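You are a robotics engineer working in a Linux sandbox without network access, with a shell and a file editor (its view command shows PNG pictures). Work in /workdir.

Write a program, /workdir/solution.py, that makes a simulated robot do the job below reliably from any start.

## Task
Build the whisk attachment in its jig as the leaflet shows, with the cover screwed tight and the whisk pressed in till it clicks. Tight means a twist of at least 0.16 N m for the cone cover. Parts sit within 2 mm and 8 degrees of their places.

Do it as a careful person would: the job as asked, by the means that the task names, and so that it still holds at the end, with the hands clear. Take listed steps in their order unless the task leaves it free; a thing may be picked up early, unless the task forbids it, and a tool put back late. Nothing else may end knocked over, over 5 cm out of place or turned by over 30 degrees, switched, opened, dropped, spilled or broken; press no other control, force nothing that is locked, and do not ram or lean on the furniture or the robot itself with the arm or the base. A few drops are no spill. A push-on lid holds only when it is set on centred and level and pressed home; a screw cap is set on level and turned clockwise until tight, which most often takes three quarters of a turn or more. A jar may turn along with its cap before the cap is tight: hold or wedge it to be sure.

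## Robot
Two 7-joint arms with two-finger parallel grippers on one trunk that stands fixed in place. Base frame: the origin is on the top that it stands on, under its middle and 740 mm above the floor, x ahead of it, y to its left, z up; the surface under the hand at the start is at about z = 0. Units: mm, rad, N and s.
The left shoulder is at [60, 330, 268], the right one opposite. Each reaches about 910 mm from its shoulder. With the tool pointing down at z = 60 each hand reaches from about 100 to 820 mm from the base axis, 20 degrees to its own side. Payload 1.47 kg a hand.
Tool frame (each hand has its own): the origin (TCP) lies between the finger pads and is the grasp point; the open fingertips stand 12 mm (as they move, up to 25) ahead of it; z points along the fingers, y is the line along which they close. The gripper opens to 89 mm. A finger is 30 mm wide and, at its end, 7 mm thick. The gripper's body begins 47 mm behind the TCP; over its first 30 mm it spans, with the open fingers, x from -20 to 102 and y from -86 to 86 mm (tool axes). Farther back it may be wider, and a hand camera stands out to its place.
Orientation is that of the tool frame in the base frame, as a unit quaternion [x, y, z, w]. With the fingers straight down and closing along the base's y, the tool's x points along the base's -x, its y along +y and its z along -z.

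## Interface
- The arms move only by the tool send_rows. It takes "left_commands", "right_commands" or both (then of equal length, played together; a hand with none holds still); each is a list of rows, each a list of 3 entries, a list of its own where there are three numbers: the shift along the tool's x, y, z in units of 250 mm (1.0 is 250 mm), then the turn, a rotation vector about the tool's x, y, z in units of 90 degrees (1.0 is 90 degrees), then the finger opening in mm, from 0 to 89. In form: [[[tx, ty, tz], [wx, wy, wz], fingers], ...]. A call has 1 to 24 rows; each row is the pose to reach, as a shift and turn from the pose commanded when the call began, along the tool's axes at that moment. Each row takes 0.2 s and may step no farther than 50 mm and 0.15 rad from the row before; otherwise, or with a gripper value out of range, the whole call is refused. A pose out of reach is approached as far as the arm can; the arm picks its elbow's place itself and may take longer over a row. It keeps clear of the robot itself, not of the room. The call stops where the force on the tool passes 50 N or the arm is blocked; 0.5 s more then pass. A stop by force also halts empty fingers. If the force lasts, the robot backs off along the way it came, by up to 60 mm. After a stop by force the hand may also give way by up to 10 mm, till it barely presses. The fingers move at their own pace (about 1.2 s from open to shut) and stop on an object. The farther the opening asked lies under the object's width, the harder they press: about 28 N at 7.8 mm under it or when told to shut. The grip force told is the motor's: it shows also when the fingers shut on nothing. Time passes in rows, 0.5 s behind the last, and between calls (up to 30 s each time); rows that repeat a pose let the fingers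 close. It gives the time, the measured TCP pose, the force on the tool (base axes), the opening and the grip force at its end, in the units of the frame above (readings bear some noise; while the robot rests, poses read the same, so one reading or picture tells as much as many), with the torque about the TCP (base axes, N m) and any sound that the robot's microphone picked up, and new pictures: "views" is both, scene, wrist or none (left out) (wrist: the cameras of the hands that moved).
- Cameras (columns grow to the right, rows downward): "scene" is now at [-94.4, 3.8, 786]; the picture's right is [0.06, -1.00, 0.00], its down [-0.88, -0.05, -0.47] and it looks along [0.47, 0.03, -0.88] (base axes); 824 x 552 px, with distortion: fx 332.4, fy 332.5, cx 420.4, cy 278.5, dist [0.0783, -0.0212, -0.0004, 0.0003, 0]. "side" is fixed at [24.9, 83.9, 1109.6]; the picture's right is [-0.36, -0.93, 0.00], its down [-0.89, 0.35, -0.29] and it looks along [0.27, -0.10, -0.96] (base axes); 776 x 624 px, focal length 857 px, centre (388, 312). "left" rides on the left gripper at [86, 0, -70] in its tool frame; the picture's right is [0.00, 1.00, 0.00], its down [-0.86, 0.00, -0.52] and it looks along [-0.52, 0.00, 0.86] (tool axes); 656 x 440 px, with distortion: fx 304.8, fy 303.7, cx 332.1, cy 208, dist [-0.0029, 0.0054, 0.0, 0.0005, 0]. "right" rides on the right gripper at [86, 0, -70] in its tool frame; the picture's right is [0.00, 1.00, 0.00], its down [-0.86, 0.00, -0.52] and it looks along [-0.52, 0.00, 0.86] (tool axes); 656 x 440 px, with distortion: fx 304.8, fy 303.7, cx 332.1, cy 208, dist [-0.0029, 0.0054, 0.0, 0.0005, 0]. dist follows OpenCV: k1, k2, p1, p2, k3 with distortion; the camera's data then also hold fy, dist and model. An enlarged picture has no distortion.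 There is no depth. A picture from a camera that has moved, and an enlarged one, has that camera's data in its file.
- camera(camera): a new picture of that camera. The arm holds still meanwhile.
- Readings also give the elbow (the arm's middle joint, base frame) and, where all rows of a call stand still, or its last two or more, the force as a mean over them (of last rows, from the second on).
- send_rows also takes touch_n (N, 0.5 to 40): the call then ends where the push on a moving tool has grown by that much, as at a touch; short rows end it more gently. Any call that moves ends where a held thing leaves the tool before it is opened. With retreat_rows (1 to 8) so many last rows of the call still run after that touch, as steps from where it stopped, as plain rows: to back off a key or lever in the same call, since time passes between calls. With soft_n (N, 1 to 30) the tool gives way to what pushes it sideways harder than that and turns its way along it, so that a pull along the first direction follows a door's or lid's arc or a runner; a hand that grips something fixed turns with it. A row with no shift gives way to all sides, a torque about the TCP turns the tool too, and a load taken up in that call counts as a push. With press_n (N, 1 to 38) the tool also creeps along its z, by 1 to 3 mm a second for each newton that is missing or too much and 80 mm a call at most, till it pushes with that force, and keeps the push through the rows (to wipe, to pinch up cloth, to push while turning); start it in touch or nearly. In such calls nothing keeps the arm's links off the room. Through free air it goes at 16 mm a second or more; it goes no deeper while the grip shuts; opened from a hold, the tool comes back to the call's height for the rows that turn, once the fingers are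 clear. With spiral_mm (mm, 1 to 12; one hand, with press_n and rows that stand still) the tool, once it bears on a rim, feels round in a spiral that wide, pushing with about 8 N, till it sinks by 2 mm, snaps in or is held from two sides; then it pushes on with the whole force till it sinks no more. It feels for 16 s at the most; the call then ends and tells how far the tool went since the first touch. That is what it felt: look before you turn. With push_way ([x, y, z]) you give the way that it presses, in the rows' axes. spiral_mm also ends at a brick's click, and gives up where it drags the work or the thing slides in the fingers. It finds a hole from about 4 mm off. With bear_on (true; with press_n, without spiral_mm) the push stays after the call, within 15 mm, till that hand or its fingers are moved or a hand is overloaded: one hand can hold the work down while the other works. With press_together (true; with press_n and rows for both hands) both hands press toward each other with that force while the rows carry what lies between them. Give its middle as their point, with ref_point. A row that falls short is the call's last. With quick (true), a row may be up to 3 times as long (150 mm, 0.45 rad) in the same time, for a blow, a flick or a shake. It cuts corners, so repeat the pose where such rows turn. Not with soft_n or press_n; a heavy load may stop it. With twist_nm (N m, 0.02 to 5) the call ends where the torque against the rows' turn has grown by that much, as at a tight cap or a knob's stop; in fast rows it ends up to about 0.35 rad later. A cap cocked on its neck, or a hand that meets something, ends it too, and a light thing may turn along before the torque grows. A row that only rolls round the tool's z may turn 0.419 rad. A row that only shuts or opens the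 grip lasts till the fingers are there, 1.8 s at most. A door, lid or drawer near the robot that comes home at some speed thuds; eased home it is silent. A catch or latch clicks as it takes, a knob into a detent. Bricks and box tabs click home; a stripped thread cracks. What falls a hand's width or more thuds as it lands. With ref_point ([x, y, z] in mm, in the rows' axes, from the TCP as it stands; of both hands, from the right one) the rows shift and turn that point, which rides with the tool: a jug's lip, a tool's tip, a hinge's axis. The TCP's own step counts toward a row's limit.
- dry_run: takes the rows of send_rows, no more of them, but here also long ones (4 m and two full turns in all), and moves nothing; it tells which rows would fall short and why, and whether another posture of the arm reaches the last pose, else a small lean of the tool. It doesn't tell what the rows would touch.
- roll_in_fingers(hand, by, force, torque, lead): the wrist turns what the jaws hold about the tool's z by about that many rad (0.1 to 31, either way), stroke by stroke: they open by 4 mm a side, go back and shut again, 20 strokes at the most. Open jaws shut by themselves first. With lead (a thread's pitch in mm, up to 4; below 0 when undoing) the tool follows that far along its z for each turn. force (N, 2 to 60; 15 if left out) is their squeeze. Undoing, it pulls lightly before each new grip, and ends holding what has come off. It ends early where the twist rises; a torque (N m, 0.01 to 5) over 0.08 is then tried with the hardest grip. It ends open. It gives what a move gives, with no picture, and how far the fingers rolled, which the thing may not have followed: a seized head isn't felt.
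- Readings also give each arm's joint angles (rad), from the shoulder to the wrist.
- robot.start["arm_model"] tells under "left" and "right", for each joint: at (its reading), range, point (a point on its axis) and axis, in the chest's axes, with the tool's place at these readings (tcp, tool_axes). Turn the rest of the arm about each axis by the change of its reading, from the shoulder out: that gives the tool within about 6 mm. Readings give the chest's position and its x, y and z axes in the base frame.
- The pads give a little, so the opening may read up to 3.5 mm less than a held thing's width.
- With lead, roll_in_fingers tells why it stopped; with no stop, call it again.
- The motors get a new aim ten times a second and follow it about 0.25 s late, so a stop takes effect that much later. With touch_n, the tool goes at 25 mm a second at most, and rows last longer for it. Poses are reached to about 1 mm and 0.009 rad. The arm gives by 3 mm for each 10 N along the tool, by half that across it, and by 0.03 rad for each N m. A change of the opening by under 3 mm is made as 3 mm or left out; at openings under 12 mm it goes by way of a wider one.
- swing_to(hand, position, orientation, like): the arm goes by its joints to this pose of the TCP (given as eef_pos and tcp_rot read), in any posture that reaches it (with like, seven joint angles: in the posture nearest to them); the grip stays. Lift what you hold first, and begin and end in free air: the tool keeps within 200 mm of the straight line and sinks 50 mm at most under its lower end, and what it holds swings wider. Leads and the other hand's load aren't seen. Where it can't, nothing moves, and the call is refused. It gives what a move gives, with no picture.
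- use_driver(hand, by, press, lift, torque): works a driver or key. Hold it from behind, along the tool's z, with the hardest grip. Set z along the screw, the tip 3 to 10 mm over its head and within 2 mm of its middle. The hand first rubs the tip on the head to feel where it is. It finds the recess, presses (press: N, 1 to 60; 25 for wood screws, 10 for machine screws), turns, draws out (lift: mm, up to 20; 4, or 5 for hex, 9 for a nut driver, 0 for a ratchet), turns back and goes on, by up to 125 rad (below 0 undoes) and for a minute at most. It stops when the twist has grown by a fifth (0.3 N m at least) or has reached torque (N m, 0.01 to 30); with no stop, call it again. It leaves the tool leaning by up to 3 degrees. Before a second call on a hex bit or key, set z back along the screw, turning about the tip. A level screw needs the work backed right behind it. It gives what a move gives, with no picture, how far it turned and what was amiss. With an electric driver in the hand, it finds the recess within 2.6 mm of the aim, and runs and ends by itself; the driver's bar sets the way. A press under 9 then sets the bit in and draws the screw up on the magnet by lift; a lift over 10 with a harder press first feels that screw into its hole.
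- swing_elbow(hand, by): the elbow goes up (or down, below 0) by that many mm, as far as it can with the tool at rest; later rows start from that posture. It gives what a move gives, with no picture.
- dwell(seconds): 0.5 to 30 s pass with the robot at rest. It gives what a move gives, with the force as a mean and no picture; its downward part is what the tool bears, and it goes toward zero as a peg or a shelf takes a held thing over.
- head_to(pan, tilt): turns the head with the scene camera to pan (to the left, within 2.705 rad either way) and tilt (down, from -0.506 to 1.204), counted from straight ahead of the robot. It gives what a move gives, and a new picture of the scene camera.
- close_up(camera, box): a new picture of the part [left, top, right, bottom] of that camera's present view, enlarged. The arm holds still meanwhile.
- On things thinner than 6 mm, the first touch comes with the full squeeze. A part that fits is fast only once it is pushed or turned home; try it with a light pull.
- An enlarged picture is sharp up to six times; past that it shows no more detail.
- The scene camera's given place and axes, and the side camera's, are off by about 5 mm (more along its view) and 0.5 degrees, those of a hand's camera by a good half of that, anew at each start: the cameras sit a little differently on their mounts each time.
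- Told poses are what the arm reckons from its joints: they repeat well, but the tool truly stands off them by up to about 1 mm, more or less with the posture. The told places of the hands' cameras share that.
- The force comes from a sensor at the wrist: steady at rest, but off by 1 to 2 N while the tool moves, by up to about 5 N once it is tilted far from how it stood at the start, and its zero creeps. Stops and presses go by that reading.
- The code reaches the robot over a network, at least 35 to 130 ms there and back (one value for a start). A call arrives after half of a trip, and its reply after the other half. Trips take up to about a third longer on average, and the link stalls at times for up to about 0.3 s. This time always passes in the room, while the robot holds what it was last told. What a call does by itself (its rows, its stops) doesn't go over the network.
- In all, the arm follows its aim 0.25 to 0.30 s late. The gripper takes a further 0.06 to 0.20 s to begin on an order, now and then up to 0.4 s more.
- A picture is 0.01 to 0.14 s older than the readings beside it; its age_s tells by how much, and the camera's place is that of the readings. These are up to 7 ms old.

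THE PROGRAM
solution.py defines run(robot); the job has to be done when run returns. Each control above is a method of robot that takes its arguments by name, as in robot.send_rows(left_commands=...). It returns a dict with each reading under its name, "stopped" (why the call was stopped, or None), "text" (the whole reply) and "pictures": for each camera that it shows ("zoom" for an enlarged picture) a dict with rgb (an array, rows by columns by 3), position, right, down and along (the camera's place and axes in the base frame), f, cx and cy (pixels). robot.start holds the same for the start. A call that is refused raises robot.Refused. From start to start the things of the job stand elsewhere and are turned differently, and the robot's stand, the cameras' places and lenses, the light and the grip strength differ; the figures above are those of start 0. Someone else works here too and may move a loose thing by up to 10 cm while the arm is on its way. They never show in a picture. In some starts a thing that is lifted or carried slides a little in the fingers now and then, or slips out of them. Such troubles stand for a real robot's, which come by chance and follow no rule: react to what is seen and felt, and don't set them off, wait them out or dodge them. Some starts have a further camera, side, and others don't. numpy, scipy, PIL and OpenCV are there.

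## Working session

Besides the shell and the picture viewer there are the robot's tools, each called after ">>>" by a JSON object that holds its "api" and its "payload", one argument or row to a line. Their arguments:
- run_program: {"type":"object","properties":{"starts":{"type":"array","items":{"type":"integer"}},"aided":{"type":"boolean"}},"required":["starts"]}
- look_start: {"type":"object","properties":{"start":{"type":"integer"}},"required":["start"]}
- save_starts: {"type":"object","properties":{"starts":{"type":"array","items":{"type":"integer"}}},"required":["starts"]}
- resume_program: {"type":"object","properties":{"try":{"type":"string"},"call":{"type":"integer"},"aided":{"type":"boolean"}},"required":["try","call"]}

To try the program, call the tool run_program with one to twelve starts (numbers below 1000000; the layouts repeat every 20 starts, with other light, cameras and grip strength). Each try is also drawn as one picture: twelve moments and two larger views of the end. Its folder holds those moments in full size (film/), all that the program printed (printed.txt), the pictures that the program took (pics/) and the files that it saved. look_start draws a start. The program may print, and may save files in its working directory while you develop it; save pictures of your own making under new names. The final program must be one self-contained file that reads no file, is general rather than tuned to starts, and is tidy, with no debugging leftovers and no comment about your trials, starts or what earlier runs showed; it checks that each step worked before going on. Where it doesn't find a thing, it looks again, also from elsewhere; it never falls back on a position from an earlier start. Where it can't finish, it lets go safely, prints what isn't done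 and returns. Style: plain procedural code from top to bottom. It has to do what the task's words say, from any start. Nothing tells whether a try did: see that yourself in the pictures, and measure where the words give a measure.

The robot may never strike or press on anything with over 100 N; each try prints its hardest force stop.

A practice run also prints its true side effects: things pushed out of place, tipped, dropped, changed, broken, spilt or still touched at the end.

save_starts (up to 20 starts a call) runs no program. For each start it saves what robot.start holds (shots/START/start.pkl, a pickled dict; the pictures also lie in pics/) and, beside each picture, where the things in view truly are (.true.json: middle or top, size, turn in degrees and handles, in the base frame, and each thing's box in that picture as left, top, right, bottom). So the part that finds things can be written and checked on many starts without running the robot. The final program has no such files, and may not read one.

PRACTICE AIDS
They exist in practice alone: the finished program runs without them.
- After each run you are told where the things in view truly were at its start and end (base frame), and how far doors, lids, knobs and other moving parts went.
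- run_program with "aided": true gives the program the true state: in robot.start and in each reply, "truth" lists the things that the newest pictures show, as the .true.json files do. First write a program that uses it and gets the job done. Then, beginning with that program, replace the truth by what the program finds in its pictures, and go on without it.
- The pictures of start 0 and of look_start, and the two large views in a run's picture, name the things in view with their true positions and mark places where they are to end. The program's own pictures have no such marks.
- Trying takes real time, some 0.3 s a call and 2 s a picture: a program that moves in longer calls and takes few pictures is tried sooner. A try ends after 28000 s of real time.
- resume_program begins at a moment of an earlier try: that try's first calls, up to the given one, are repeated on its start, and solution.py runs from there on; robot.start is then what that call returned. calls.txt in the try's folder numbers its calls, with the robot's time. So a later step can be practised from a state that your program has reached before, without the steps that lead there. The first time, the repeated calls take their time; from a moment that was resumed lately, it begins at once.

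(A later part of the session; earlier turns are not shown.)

```bash
cd /workdir && cat dev/src/30_motion.py dev/src/40_room.py
```

```text
# ---------------------------------------------------------------- moving

SIDE = {"left": 1, "right": -1}
OTHER = {"left": "right", "right": "left"}
SHOULDER = {hand: np.array([60.0, 330.0 * side]) for hand, side in SIDE.items()}
WRIST_BACK = 247.0
CAMERA_SPOT = np.array([86.0, 0.0, -70.0])
OPEN, SHUT = 89.0, 0.0

# What the program knows: the last readings; for each hand its commanded pose and opening, its camera's error,
# the jig as it sees it and what it holds; the loose things on the bench; the parts fitted so far.
state = {}


class Trouble(Exception):
    """A step went wrong and may be tried again."""


def tool_axes(pose):
    c, s = np.cos(pose[4]), np.sin(pose[4])
    return spin(pose[3]) @ np.array([[-c, 0, -s], [0, 1, 0], [s, 0, -c]])


def tip_reach(opening):
    """How far the fingertips stand ahead of the TCP."""
    return np.sqrt(55 ** 2 - (opening / 2 - 9) ** 2) - 29.8


def reading(hand, name):
    return np.array(state["readings"][f"{hand}_{name}"], float)


def measured_frame(hand):
    return reading(hand, "eef_pos"), Rotation.from_quat(reading(hand, "tcp_rot")).as_matrix()


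def here(hand):
    """The hand's measured pose, its yaw counted on past whole turns."""
    position, axes = measured_frame(hand)
    yaw = state[hand]["yaw"] + wrap(np.arctan2(-axes[0, 1], axes[1, 1]) - state[hand]["yaw"])
    return np.r_[position, yaw, np.arctan2(axes[2, 0], -axes[2, 2])]


def rows_for(hand, poses, opening):
    (position, axes), rows, last = measured_frame(hand), [], np.zeros(3)
    for pose in poses:
        turn = Rotation.from_matrix(axes.T @ tool_axes(pose)).as_rotvec()
        last = turn * (1 - TURN / np.linalg.norm(turn)) if np.linalg.norm(turn - last) > np.pi else turn
        rows.append([((pose[:3] - position) @ axes / 250).tolist(), (last / QUARTER).tolist(), float(opening)])
    return rows


def send(robot, hand, rows, **options):
    """Plays the rows and gives why they were stopped, if they were."""
    state["readings"] = robot.send_rows(**{f"{hand}_commands": rows}, **options)
    state[hand].update(opening=rows[-1][2], yaw=here(hand)[3])
    stopped, held = state["readings"]["stopped"], state[hand]["held"]
    if held and ("left the tool" in (stopped or "") or reading(hand, "width") < PARTS[held["name"]]["width"] - 5):
        state[hand]["held"] = None
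        raise Trouble(f"the {held['name']} slipped out of the fingers")
    return stopped


def path(start, goals, step):
    poses = []
    for goal in goals:
        change = np.array(goal, float) - start
        count = int(np.ceil(max(np.linalg.norm(change[:3]) / step, np.hypot(change[3], change[4]) / 0.135, 1)))
        poses += [start + change * (k + 1) / count for k in range(count)]
        start = poses[-1]
    return poses


def move(robot, hand, goals, opening=None, step=42.0, rest=0, **options):
    """Goes through the goals in straight lines and rests for some rows.  Gives why it was stopped, if it was."""
    opening = state[hand]["opening"] if opening is None else opening
    poses = path(here(hand), goals, step)
    poses += poses[-1:] * rest
    for first in range(0, len(poses), 22):
        stopped = send(robot, hand, rows_for(hand, poses[first:first + 22], opening), **options)
        if stopped:
            return stopped
    return None


def roll(robot, hand, angle, rate, opening, **options):
    """Turns the hand clockwise about its own axis, rate rad a row.  Gives why it was stopped, if it was."""
    count = int(np.ceil(abs(angle) / rate))
    state[hand]["yaw"] = here(hand)[3] - angle / 2
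    turns = np.linspace(0, angle / QUARTER, count + 1)[1:]
    return send(robot, hand, [[[0, 0, 0], [0, 0, turn], float(opening)] for turn in turns.tolist()], **options)


def raised(pose, by):
    return pose + [0, 0, by, 0, 0]


def still(opening, count=2):
    return [[[0, 0, 0], [0, 0, 0], float(opening)]] * count


def azimuth(hand, point):
    return bearing_of(point[:2] - SHOULDER[hand])


def wrist_yaws(hand, point, yaw, period):
    """The yaws, equal to yaw but for whole periods, that the wrist allows over the point."""
    middle = azimuth(hand, point) + SIDE[hand] * np.radians(168)
    yaws = middle + wrap(yaw - middle, period) + period * np.arange(-40, 41)
    return yaws[np.abs(yaws - middle) <= np.radians(158)]


def hand_view(robot, hand, point, half):
    """An enlarged picture from the hand's camera of the space half mm round the point."""
    arm = state[hand]
    pose = here(hand)
    axes = tool_axes(pose)
    eye = pose[:3] + axes @ CAMERA_SPOT
    nominal = dict(eye=eye, axes=axes @ [[0, -0.855, -0.518], [1, 0, 0], [0, -0.518, 0.855]], **arm["lens"])
    nominal = remounted(nominal, arm["mount"])
    size = arm["size"] * np.clip(2 * half * pixels_per_mm(nominal, point) / arm["size"][1], 1 / 5.5, 1)
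    corner = np.clip(project(nominal, point) - size / 2, 0, arm["size"] - size)
    picture = robot.close_up(camera=hand, box=np.r_[corner, corner + size].tolist())["pictures"]["zoom"]
    view = remounted(make_view(picture, eye), arm["mount"])
    gap, tip = reading(hand, "width") / 2, tip_reach(reading(hand, "width"))
    view["fingers"] = []
    for side in (-1, 1):
        corners = np.array([(x, side * y, z) for x in (-16, 16)
                            for y, z in ((gap, tip + 1), (gap + 9, tip + 1), (gap, -30), (gap + 25, -30))])
        hull = cv2.convexHull(project(view, pose[:3] + corners @ axes.T).astype(np.float32))
        view["fingers"].append((hull, pose[:3] + side * gap * axes[:, 1], side * axes[:, 1]))
    return view


# ---------------------------------------------------------------- keeping clear of things

# Joint angles for the parked hand: with the elbow out of the head camera's view, and ready for work.
FOLDED = [0.9, -1.0, -0.75, 2.2, -0.65, 1.75, -1.6]
READY = [-0.45, -0.62, 0, 2.33, 0, 1.43, -2.29]
BODY_POINTS = np.array([(x, y, -47) for x in (-20, 0, 20) for y in np.linspace(-66, 66, 11)]
                       + [(x, y, -47) for x in np.linspace(36, 102, 6) for y in np.linspace(-36, 36, 7)]
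                       + [(42 * np.cos(a), 64 * np.sin(a), z) for a in np.arange(16) * TURN / 16
                          for z in (-77, -165, -260)])


def discs(name, pose):
    """Rows of (x, y, radius, top): upright cylinders that together hold the thing."""
    slant, bottom, rows = np.sin(tilt(pose[1])), 0.0, []
    for radius, top in PARTS[name]["bulk"]:
        for height in np.linspace(bottom, top, 2 + int((top - bottom) * slant / 8)):
            point = along(pose, height)
            rows.append([point[0], point[1], radius, point[2] + radius * slant])
        bottom = top
    return np.array(rows)


def slab(pose, length, width, top):
    spots = np.array([(x, y, 0) for x in np.linspace(-1, 1, int(length / 12)) * (length / 2 - 7)
                      for y in np.linspace(-1, 1, int(width / 12)) * (width / 2 - 7)]) @ pose[1].T + pose[0]
    return np.c_[spots[:, :2], np.tile([9, top], (len(spots), 1))]


def jig_discs(jig):
    nuts = [[*(jig[0] + jig[1] @ [37 * x, 51 * y, 0])[:2], 6, PLATE_TOP + 4] for x in (-1, 1) for y in (-1, 1)]
    return np.vstack([slab(jig, 95, 123, PLATE_TOP), [[*jig[0][:2], 37, PLATE_TOP + 8]], nuts])


def obstacles(but=None):
    """Everything on the bench as discs, but for the given thing."""
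    things = [thing for thing in state["loose"] + state["fitted"] if thing is not but]
    return np.vstack([state["furniture"]] + [discs(thing["name"], thing["pose"]) for thing in things])


def stack_top():
    return max([PLATE_TOP + 8] + [discs(thing["name"], thing["pose"])[:, 3].max() for thing in state["fitted"]])


def finger_points(opening):
    gap, tip = opening / 2, tip_reach(opening)
    return np.array([(x, side * (gap + out), tip - back) for x in np.linspace(-15, 15, 5) for side in (-1, 1)
                     for out, back in ((0, 0), (7, 0), (13, 10), (14, 25), (15, 42), (25, 52), (36, 62))])


def hand_points(pose, opening, held=None):
    """Points on the outside of the hand at this pose, and of what it holds."""
    points = [finger_points(opening), BODY_POINTS]
    if held:
        (position, rotation), bottom = held["pose"], 0.0
        for radius, top in PARTS[held["name"]]["bulk"]:
            angles = np.linspace(0, TURN, int(8 + radius / 2), endpoint=False)
            for r, z in ((radius, bottom), (radius, (bottom + top) / 2), (radius, top), (radius / 2, bottom)):
                points.append(arc(r, z, angles)[:, :3] @ rotation.T + position)
            bottom = top
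    return np.vstack(points) @ tool_axes(pose).T + pose[:3]


def gaps(points, blocks):
    """Level distances from each point to each disc."""
    return np.hypot(points[:, :1] - blocks[:, 0], points[:, 1:2] - blocks[:, 1]) - blocks[:, 2]


def apart(some, others):
    """The least level distance between two sets of discs."""
    return (gaps(some, others) - some[:, 2:3]).min(initial=999)


def clearance(points, blocks):
    """The least level distance from the points to a disc that reaches up to them."""
    return np.where(points[:, 2:] < blocks[:, 3] + 1, gaps(points, blocks), 99).min(initial=99)


def lift_needed(points, blocks, margin):
    """How far the points must rise to pass over the bench and all discs within margin of them."""
    return np.where(gaps(points, blocks) < margin, blocks[:, 3] - points[:, 2:], -999).max(initial=-points[:, 2].min())


def lifted_clear(hand, pose, opening, by):
    """The pose, raised if need be till the hand and what it holds are so far over the things near them."""
    return raised(pose, max(0, lift_needed(hand_points(pose, opening, state[hand]["held"]), obstacles(), 10) + by))


def wrist_spot(pose):
    return pose[:2] - WRIST_BACK * tool_axes(pose)[:2, 2]


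def trunk_room(points):
    """The least level distance from the points to the robot's mast and the feet of its arms."""
    return gaps(points, np.array([[0, 0, 30], *([*base, 63] for base in SHOULDER.values())])).min()


def arm_room(hand, pose):
    """Roughly how far (mm) the pose lies inside what the arm can do; below 0 it is outside."""
    wrist = wrist_spot(pose)
    stretch = np.linalg.norm(wrist - SHOULDER[hand])
    return min(stretch - 195, 725 - stretch - 0.6 * max(pose[2] - 100, 0), np.linalg.norm(wrist) - 75,
               np.linalg.norm(wrist - SHOULDER[OTHER[hand]]) - 135, trunk_room(hand_points(pose, 40)))


def route(hand, goal, step, delay=0.0):
    """Poses from here to the goal, with the wrist on a curve round the shoulder.  The hand does its turning with the
    fingers down, and begins it after the share delay of the way (below 0: ends it that much early)."""
    ends = (here(hand), goal)
    radii = [np.linalg.norm(wrist_spot(pose) - SHOULDER[hand]) for pose in ends]
    angles = [azimuth(hand, wrist_spot(pose)) for pose in ends]
    turns = np.array([[pose[3] - angle, pose[4]] for pose, angle in zip(ends, angles)])
    if np.ptp(turns[:, 0]) > 0.5:
        turns = np.array([turns[0], turns[0] * [1, 0], turns[1] * [1, 0], turns[1]])
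    turned = np.r_[0, np.linalg.norm(np.diff(turns, axis=0), axis=1).cumsum()]
    length = np.hypot(np.ptp(radii), max(radii) * np.ptp(angles))
    count = int(max(length / step, turned[-1] / 0.125 / (1 - abs(delay)))) + 1
    progress = (np.linspace(0, 1, count + 1) - max(delay, 0)) / (1 - abs(delay)) * turned[-1]
    radii, angles, poses = (np.linspace(*pair, count + 1) for pair in (radii, angles, ends))
    poses[:, 3], poses[:, 4] = np.interp(progress, turned, turns[:, 0]) + angles, np.interp(progress, turned, turns[:, 1])
    for pose, radius, angle in zip(poses, radii, angles):
        pose[:2] += SHOULDER[hand] + radius * spin(angle)[:2, 0] - wrist_spot(pose)
    return poses


def travel(robot, hand, goal, opening=None, rest=2):
    """Takes the hand to the goal over whatever stands between: high and brisk when empty, low when it carries."""
    held, blocks = state[hand]["held"], obstacles()
    width = reading(hand, "width") if held else max(reading(hand, "width"), opening or 0)
    poses = max((route(hand, goal, 30 if held else 40, delay) for delay in (0, 0.5, -0.5)),
                key=lambda poses: min(20, *(trunk_room(hand_points(pose, width, held)) for pose in poses)))
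    floor = np.array([pose[2] + lift_needed(hand_points(pose, width, held), blocks, 14) for pose in poses])
    floor = floor + 12 if held else np.maximum(floor + 25, 105)
    floor = np.array([floor[max(k - 1, 0):k + 2].max() for k in range(len(floor))])
    steps = np.arange(len(poses))
    lowest = np.maximum(poses[0, 2] - 14 * steps, goal[2] - 22 * steps[::-1]) if held else poses[:, 2]
    poses[:, 2] = np.maximum(floor, lowest)
    stopped = move(robot, hand, [*poses, goal], opening, rest=rest, step=46)
    if stopped:
        raise Trouble(stopped)
    if np.abs((here(hand) - goal) * [1, 1, 1, 100, 100]).max() > 1.5:
        move(robot, hand, [goal], rest=rest)
    if np.abs((here(hand) - goal) * [1, 1, 1, 100, 100]).max() > 4:
        raise Trouble("the arm didn't get to its place")


def in_reach(robot, hand, goal, opening):
    """Asks the robot whether the arm gets to the goal and the space over it, unless that is plain."""
    if arm_room(hand, goal) > 70 and abs(goal[4]) < 0.1:
        return True
    poses = route(hand, raised(goal, 70), 60)
    poses = [*poses[np.unique(np.linspace(1, len(poses) - 1, 16).astype(int))], raised(goal, 35), goal]
    return "short" not in robot.dry_run(**{f"{hand}_commands": rows_for(hand, poses, opening)})["text"]


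def park(robot, hand, posture=None):
    """Takes the empty hand up and aside and, if one is given, the arm into that posture."""
    goal = np.array([330, 460 * SIDE[hand], 320, 1.3 * SIDE[hand], 0])
    if np.linalg.norm(here(hand)[:3] - goal[:3]) > 20:
        travel(robot, hand, goal, rest=0)
    if posture and np.abs(reading(hand, "joint angles") - posture)[:3].max() > 0.3:
        turn = Rotation.from_matrix(tool_axes(goal)).as_quat().tolist()
        state["readings"] = robot.swing_to(hand=hand, position=goal[:3].tolist(), orientation=turn, like=posture)
```

```bash
cd /workdir && cat dev/src/50_find.py
```

```text
# ---------------------------------------------------------------- finding things

MAP_CORNER = np.array([-40.0, -700.0])


def wide_view(robot, camera, whole, focal):
    """One large, sharp picture of what the camera faces, joined from six enlarged ones."""
    axes = np.stack([whole["right"], whole["down"], whole["along"]], 1)
    lens = np.array([[focal, 0, 1100], [0, focal, 500], [0, 0, 1.0]])
    canvas = np.zeros((1000, 2200, 3), np.uint8)
    for middle in [(x, y) for x in (0, -756, 756) for y in (-249, 249)]:
        corners = [whole["cx"], whole["cy"]] + whole["f"] / focal * (middle + np.outer([-1, 1], [406, 273]))
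        box = np.clip(corners, 0, whole["rgb"].shape[1::-1]).ravel().tolist()
        tile = robot.close_up(camera=camera, box=box)["pictures"]["zoom"]
        rays = np.linalg.inv([[tile["f"], 0, tile["cx"] - 0.5], [0, tile["f"], tile["cy"] - 0.5], [0, 0, 1]])
        warp = lens @ axes.T @ np.stack([tile["right"], tile["down"], tile["along"]], 1) @ rays
        piece = cv2.warpPerspective(tile["rgb"], warp, canvas.shape[1::-1], borderMode=cv2.BORDER_REPLICATE)
        inside = cv2.warpPerspective(np.ones(tile["rgb"].shape[:2], np.uint8), warp, canvas.shape[1::-1]) > 0
        shared = inside & (canvas.min(2) > 30) & (canvas.max(2) < 170)
        gain = np.median(canvas[shared] / (piece[shared] + 0.1), 0) if shared.sum() > 500 else 1
        fresh = inside & (canvas.max(2) == 0)
        canvas[fresh] = np.clip(piece[fresh] * gain, 1, 255)
    return make_view(dict(whole, rgb=canvas, f=focal, fy=focal, cx=1100.5, cy=500.5))


def bench_map(view):
    """The picture laid flat on the bench, a millimetre to the pixel, as the log of each colour over the bench's,
    and where it shows anything.  Rows count x and columns y from MAP_CORNER."""
    x, y = np.mgrid[:840, :1400] + MAP_CORNER[:, None, None]
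    pixels = project(view, np.dstack([x, y, np.full(x.shape, 3.0)]))
    shown = within(view, pixels)
    flat = np.log(sample(cv2.blur(view["rgb"], (2, 2)), pixels + 0.5).astype(np.float32) + 6)
    view["bench"] = np.median(flat[shown & (x > 80) & (x < 560) & (np.abs(y) < 420)], 0)
    return (flat - view["bench"]) * shown[..., None], np.uint8(shown)


def map_cells(points):
    return np.int32(np.round(np.asarray(points)[:, :2] - MAP_CORNER))[:, ::-1]


def disc_kernel(size):
    return cv2.getStructuringElement(cv2.MORPH_ELLIPSE, (size, size))


def quartered(image):
    return cv2.resize(image, None, fx=0.25, fy=0.25, interpolation=cv2.INTER_AREA)


def whiteness(flat):
    return np.clip((flat.mean(2) - 0.22) / 0.15, 0, 1) * (np.ptp(flat, axis=2) < 0.3)


def best_rectangle(mask, depth, width):
    """(score, level pose) of the rectangle that the mask fills most while it leaves the band round it empty."""
    small, found = quartered(mask), []
    x, y = 4.0 * np.mgrid[-30:31, -30:31]
    for turn in np.radians(np.r_[-87:91:3]):
        beyond = np.maximum(np.abs(x * np.cos(turn) + y * np.sin(turn)) - depth / 2,
                            np.abs(y * np.cos(turn) - x * np.sin(turn)) - width / 2)
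        inner, band = beyond < 0, (beyond >= 0) & (beyond < 20)
        scores = cv2.filter2D(small, -1, inner / inner.sum() - band / band.sum(), borderType=cv2.BORDER_CONSTANT)
        _, score, _, (column, row) = cv2.minMaxLoc(scores)
        found.append((score, (np.r_[MAP_CORNER + 4 * np.array([row, column]) + 1.5, 0], spin(turn))))
    return max(found, key=first)


def cover_up(mask, view, pose, depth, width, height):
    """Blanks the place in the map that a box standing at the pose takes up."""
    corners = np.array([(x * depth / 2, y * width / 2, z) for x in (-1, 1) for y in (-1, 1) for z in (0, height)])
    corners = on_plane(view, project(view, corners @ pose[1].T + np.r_[pose[0][:2], 0]), 3)
    cv2.fillConvexPoly(mask, cv2.convexHull(map_cells(corners)), 0)


def find_jig(view):
    """The jig is a white plate with a blue ring."""
    flat, _ = bench_map(view)
    blue = np.clip((flat[..., 2] - flat[..., 0] - 0.4) / 0.2, 0, 1)
    near_blue = cv2.dilate(cv2.blur(blue, (9, 9)), np.ones((91, 91)))
    _, pose = best_rectangle(np.maximum(whiteness(flat), blue) * near_blue, 99, 125)
    tries = [match(view, "jig", (pose[0] + [-3, 0, PLATE_TOP], pose[1] @ spin(turn)), 12)
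             for turn in np.linspace(-0.07, 0.07, 7)]
    pose, share = fit(view, "jig", max(tries, key=first)[1])
    if share < 0.4:
        raise Trouble("the jig isn't in sight")
    return pose


def leaflet_discs(view, outline):
    """The leaflet leans back from its foot: the side of its outline that faces the camera most."""
    corners = cv2.approxPolyDP(cv2.convexHull(outline), 12, True)[:, 0, ::-1] + MAP_CORNER
    sides = []
    for a, b in zip(corners, np.roll(corners, 1, 0)):
        inward = (b - a)[::-1] * [1, -1]
        inward = inward * np.sign(inward @ (corners.mean(0) - a))
        sides.append((inward @ (a - view["eye"][:2]), (a + b) / 2, bearing_of(inward)))
    _, foot, turn = max(sides, key=first)
    spots = np.array([(x, y, 0) for x in range(2, 200, 12) for y in np.linspace(-212, 212, 36)])
    return np.c_[(spots @ spin(turn).T)[:, :2] + foot, np.full(len(spots), 9), np.minimum(2 * spots[:, 0] + 12, 270)]


def find_furniture(view, jig):
    """The discs that stand for the jig, the whisk holder and the leaflet; the map; where in it parts may show."""
    flat, free = bench_map(view)
    white, blocks = whiteness(flat), [jig_discs(jig)]
    cover_up(free, view, jig, 101, 129, PLATE_TOP)
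    cover_up(free, view, jig, 62, 62, stack_top())
    cover_up(free, view, (np.array([34, 0, 0]), np.eye(3)), 148, 72, 0)
    cover_up(free, view, (np.zeros(3), np.eye(3)), 90, 120, 0)
    score, holder = best_rectangle(white * free, 68, 132)
    if score > 0.6:
        holder = (on_plane(view, project(view, holder[0]), 6) * [1, 1, 0], holder[1])
        blocks.append(slab(holder, 64, 134, 17))
        cover_up(free, view, holder, 68, 138, 16)
    solid = cv2.morphologyEx(np.uint8(white * free > 0.5), cv2.MORPH_CLOSE, np.ones((7, 7)))
    cv2.drawContours(solid, cv2.findContours(solid, cv2.RETR_EXTERNAL, cv2.CHAIN_APPROX_SIMPLE)[0], -1, 1, -1)
    solid = cv2.morphologyEx(solid, cv2.MORPH_OPEN, disc_kernel(31))
    for outline in cv2.findContours(solid, cv2.RETR_EXTERNAL, cv2.CHAIN_APPROX_SIMPLE)[0]:
        if cv2.contourArea(outline) > 20000:
            cv2.drawContours(free, [outline], -1, 0, -1)
            cv2.drawContours(free, [outline], -1, 0, 9)
            if outline[:, 0, 1].max() + MAP_CORNER[0] > 500:
                blocks.append(leaflet_discs(view, outline))
    return np.vstack(blocks), flat, free


def blots(flat, free):
    """(middle, half its extent) of each patch of the map that stands out from the bench.  Thin shadows and broad
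    areas don't count, and long patches come in pieces."""
    ground = np.uint8(np.clip(quartered(flat * free[..., None]) * 100 + 128, 0, 255))
    odd = flat - cv2.resize(cv2.medianBlur(ground, 31), flat.shape[1::-1]) / 100 + 1.28
    dark = cv2.morphologyEx(np.uint8(odd.mean(2) < -0.27) * free, cv2.MORPH_OPEN, disc_kernel(5))
    vivid = np.uint8((odd.mean(2) > 0.27) | (np.ptp(odd, axis=2) > 0.25)) * free
    odd = cv2.morphologyEx(dark | cv2.morphologyEx(vivid, cv2.MORPH_OPEN, np.ones((2, 2))), cv2.MORPH_CLOSE, disc_kernel(7))
    odd = cv2.morphologyEx(odd, cv2.MORPH_TOPHAT, np.ones((111, 111)))
    count, labels, stats, _ = cv2.connectedComponentsWithStats(odd)
    pieces = [np.float32(np.argwhere(labels[top:top + height, left:left + width] == label) + [top, left] + MAP_CORNER)
              for label, (left, top, width, height, area) in enumerate(stats) if label and area > 40]
    found = []
    while pieces:
        points = pieces.pop()
        middle, half = cv2.minEnclosingCircle(points)
        if half > 52:
            beyond = (points - middle) @ np.linalg.svd(points - middle, full_matrices=False)[2][0] > 0
            pieces += [points[beyond], points[~beyond]]
        elif len(points) > 40 and middle[0] > 15 and np.linalg.norm(middle) < 800:
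            found.append((np.r_[middle, 3], half))
    return found


def merit_of(view, name, pose):
    """About 1 where the part truly is: by its edges, by its colour and by the plain bench round it."""
    part, edges = PARTS[name], seen_edges(view, name, pose)
    if len(edges) < 25:
        return 0.0
    (pixels, normals), size = edge_normals(view, edges, pose), pixels_per_mm(view, pose[0])
    field, scale = edge_field(view, np.clip(3 / size, 0.2, 1))
    score = np.mean((sample(field, (pixels[None] + 0.5) * scale - 0.5)[0] * doubled(normals)).sum(1))
    hull = cv2.convexHull(np.int32(np.round(pixels)))
    left, top = np.maximum(hull.min((0, 1)) - int(5 * size), 0)
    right, bottom = hull.max((0, 1)) + int(5 * size)
    shades = np.log(view["rgb"][top:bottom, left:right] + 6.0) - view["bench"]
    shades = np.dstack([shades.mean(2), shades[..., 0] - shades[..., 1], shades[..., 2] - shades[..., 1]])
    outside = cv2.fillConvexPoly(np.ones(shades.shape[:2], np.uint8), hull - [left, top], 0)
    outside = cv2.distanceTransform(outside, cv2.DIST_L2, 3) / size
    inner, band = shades[outside == 0], shades[(outside > 2) & (outside < 4.5)]
    colour = np.r_[np.percentile(inner[:, 0], 75), inner[:, 1:].mean(0)]
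    spread = np.r_[0.3, 0.03 + 0.15 * np.abs(part["colour"][1:]).max() * np.ones(2)]
    crowded = np.sum((band[:, 0] > 0.35) | (np.abs(band[:, 1:]).max(1) > 0.25)) / max(len(band), 1)
    return (min(score / (part["usual"] if upright(pose) else 0.8), 1.1) - 0.8 * crowded
            - 0.03 * np.sum(((colour - part["colour"]) / spread) ** 2))


def search(view, name, spot, radius, slant):
    """(merit, pose): where within radius mm of the spot the part agrees best with the picture at this slant."""
    folds, turns = PARTS[name]["folds"], np.arange(24) * TURN / 24
    if abs(slant) == QUARTER:
        turns = np.linspace(0, TURN / max(folds, 1), {0: 1, 2: 6, 3: 8}.get(folds, 4), endpoint=False)
    _, pose = max((match(view, name, resting(name, spot, turn, slant), radius) for turn in turns), key=first)
    merit = merit_of(view, name, pose)
    if merit > 0.25:
        pose, _ = locate(view, name, pose, 2)
        merit = merit_of(view, name, pose)
    return merit, pose


def lying_whisk(spot, turn, twist, blocks):
    """The pose of the whisk with its middle over spot, its balloon on the bench and its ferrule on what lies there."""
    steps, way = np.arange(0, 46, 3.0), spin(turn)[:2, 0]
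    under = np.where(gaps(spot[:2] + np.outer(steps - 79.5, way), blocks) < -1, blocks[:, 3], 0).max(1)
    slant = np.min((21.5 - np.minimum(under, 17) - np.where(steps < 10, 2.5, 7)) / (125 - steps))
    position, rotation = resting("whisk", spot, turn, slant)
    return np.r_[position[:2], 21.5 - 125 * slant], rotation @ spin(twist)


def search_whisk(view, spot, turn, blocks):
    """(merit, pose) of the whisk that lies roughly with its middle over spot and its balloon that way."""
    for radius, turns, twists in ((18, np.linspace(-0.16, 0.16, 9), 3), (7, np.linspace(-0.03, 0.03, 5), 7)):
        score, pose = max((match(view, "whisk", lying_whisk(spot, turn + more, twist, blocks), radius, 1.6)
                           for more in turns for twist in np.arange(twists) * TURN / 8 / twists), key=first)
        spot, turn = middle_of("whisk", pose), bearing_of(pose[1][:, 2])
    return score / PARTS["whisk"]["usual"], pose


def whisk_hints(view, flat, free):
    """(middle, turn) for the places of the map where most fine edges run as the whisk's wires would."""
    shown = cv2.circle(cv2.dilate(free, np.ones((41, 41))), map_cells([state["jig"][0]])[0].tolist(), 95, 1, -1)
    field = edge_field(dict(image=cv2.GaussianBlur(flat * 80, (0, 0), 0.7)), 1)[0] * shown[..., None]
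    field = cv2.GaussianBlur(quartered(field), (0, 0), 0.7)
    edges, turns, scores = part_edges("whisk", np.array([-900.0, 0, 80]), True), np.arange(36) * TURN / 36, []
    for turn in turns:
        rows, columns = (spin(turn)[:2, :2] @ [edges[:, 2] - 79.5, edges[:, 1]] / 4 + 23.5).astype(int)
        kernel = np.zeros((47, 47, 2), np.float32)
        np.add.at(kernel, (rows, columns), doubled((spin(turn)[:2, :2] @ [edges[:, 5], edges[:, 4]]).T * [1, -1]))
        scores.append(sum(cv2.filter2D(field[..., k], -1, kernel[..., k], borderType=cv2.BORDER_CONSTANT)
                          for k in (0, 1)))
    scores, hints = np.array(scores), []
    for _ in range(8):
        k, row, column = np.unravel_index(scores.argmax(), scores.shape)
        middle = np.r_[MAP_CORNER + 4 * np.array([row, column]) + 1.5, 3]
        ferrule, balloon = (on_plane(view, project(view, middle + way * spin(turns[k])[:, 0]), z)
                            for way, z in ((-45, 10), (45, 22)))
        hints.append(((ferrule + balloon) / 2, bearing_of(balloon - ferrule)))
        scores[np.arange(k - 3, k + 4) % 36, max(row - 12, 0):row + 13, max(column - 12, 0):column + 13] = 0
    return hints


def missing_parts():
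    names = ORDER[len(state["fitted"]):]
    for thing in state["loose"]:
        names.remove(thing["name"])
    return names


def vacant(own):
    """Whether these discs keep off the jig's middle and the loose things; the whisk's wires may pass over them."""
    blocks = [discs(thing["name"], thing["pose"]) for thing in state["loose"] if thing["name"] != "whisk"]
    blocks += [[[*along(thing["pose"], height)[:2], 1, 0] for height in range(10, 46, 5)]
               for thing in state["loose"] if thing["name"] == "whisk"]
    return apart(own, np.vstack(blocks + [[*state["jig"][0][:2], 30, 0]])) > -3


def note_parts(view, flat, free):
    """Adds the missing parts that the picture shows to the loose things: first standing ones, then fallen ones."""
    for spot, turn in whisk_hints(view, flat, free) if "whisk" in missing_parts() else []:
        merit, pose = search_whisk(view, spot, turn, obstacles())
        if merit > 0.8:
            state["loose"].append(dict(name="whisk", pose=pose))
            break
    spots, tries = blots(flat, free), []
    for fallen, least in ((False, 0.75), (True, 0.5)):
        spots = [(spot, half) for spot, half in spots if half > 36 or vacant(np.array([[*spot[:2], 7, 0]]))]
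        for name in sorted(set(missing_parts()) - {"whisk"}):
            part = PARTS[name]
            for spot, half in spots:
                middle = on_plane(view, project(view, spot), part["height"] / 2)
                doubt = 0.35 * any(other == name and np.linalg.norm(place - middle) < half + 15
                                   for other, place in state["looked in vain"])
                for slant in (part["slants"] if fallen else [QUARTER]) if half > 0.55 * part["radius"] else []:
                    merit, pose = search(view, name, middle, max(half - part["radius"], 0) + 8, slant)
                    tries.append((merit - doubt, name, pose))
        for merit, name, pose in sorted(tries, key=lambda found: -found[0] - PARTS[found[1]]["radius"] / 100):
            if merit > least and name in missing_parts() and vacant(discs(name, pose)):
                state["loose"].append(dict(name=name, pose=pose))


def calibrate(robot, hand, jig):
    """Looks at the jig from several sides to learn how the hand's camera sits.  Gives the jig as this hand has it."""
    views, poses = [], []
    nearest = azimuth(hand, jig[0]) + SIDE[hand] * np.radians(25)
    for turn, back, height in ((0, 10, 170), (0, 30, 105), (1.1, 30, 105), (2.2, 30, 105)):
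        yaw = nearest + SIDE[hand] * turn
        travel(robot, hand, np.r_[jig[0] + spin(yaw) @ [back, 0, height], yaw, 0], OPEN, rest=3)
        views.append(hand_view(robot, hand, jig[0], 78))
        pose, share = locate(views[-1], "jig", jig, 25 if not poses else 10, any_turn=False, rise=5)
        pose, share = fit(views[-1], "jig", pose, rise=5, lean=0.01, reach=4)
        if share < 0.4:
            raise Trouble("the jig isn't where it was seen")
        poses.append(pose)
        jig = (np.r_[pose[0][:2], PLATE_TOP], spin(heading(pose[1])))
    start = unknown = np.r_[np.zeros(6), jig[0][:2], heading(jig[1])]
    marks = []
    for view, pose in zip(views, poses):
        edges = seen_edges(view, "jig", pose)
        marks.append((view, edges[:, :3]) + snap(view, edges, pose, 2))

    def misses(trial):
        return np.concatenate([
            weight * ((project(remounted(view, trial[:6]), points @ spin(trial[8]).T + [*trial[6:8], PLATE_TOP])
                       - found) * normals).sum(1) for view, points, found, normals, weight in marks])

    for soft in (8, 4, 2, 1, 1):
        unknown = solve(misses, start, [3, 3, 3, 0.003, 0.003, 0.003, 20, 20, 0.2], unknown, soft)
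    state[hand]["mount"] = state[hand]["mount"] + unknown[:6]
    return np.r_[unknown[6:8], PLATE_TOP], spin(unknown[8])


def look_around(robot):
    """Looks for missing parts with the hands' cameras, where the head's can't see: by the mast, the arms and the jig."""
    jig = state["jig"][0]
    for x, y, yaw in ((230, 60, 3.3), (jig[0] + 40, 170, 1.2), (300, 470, 3.0), (jig[0] - 40, 400, 0.6)):
        for hand, side in SIDE.items():
            if not missing_parts():
                return
            park(robot, OTHER[hand])
            pose = lifted_clear(hand, np.array([x, side * y, 250, side * yaw, 0]), OPEN, 30)
            pose[3] = side * np.clip(yaw, side * azimuth(hand, pose) + 0.3, 9)
            travel(robot, hand, pose, OPEN, rest=3)
            view = wide_view(robot, hand, robot.camera(camera=hand)["pictures"][hand], 1100)
            view = remounted(view, state[hand]["mount"])
            note_parts(view, *bench_map(view))


def survey(robot):
    """Looks over the bench and notes where everything is.  The first time it also measures the jig with both hands."""
    for hand in SIDE:
        park(robot, hand, FOLDED)
    pan = state["pan"]
    view = wide_view(robot, "scene", robot.head_to(pan=pan, tilt=1.09)["pictures"]["scene"], 1400)
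    for hand in SIDE:
        park(robot, hand, READY)
    if state["jig"] is None:
        state["pan"] = 0.2 - 0.4 * (pan > 0)
        seen = find_jig(view)
        state["furniture"] = find_furniture(view, seen)[0]
        for hand in SIDE:
            park(robot, OTHER[hand])
            state[hand]["jig"] = calibrate(robot, hand, seen)
        state.update(jig=state["right"]["jig"], head_error=state["right"]["jig"][0] - seen[0], pan=pan)
    view["eye"] = view["eye"] + state["head_error"] * [1, 1, 0]
    state["furniture"], flat, free = find_furniture(view, state["jig"])
    plain = cv2.medianBlur(free * np.uint8((np.abs(flat.mean(2)) < 0.4) & (np.ptp(flat, axis=2) < 0.2)), 5)
    state.update(loose=[], plain=cv2.distanceTransform(plain, cv2.DIST_L2, 3))
    note_parts(view, flat, free)
    look_around(robot)
    state["surveyed"] = True
```

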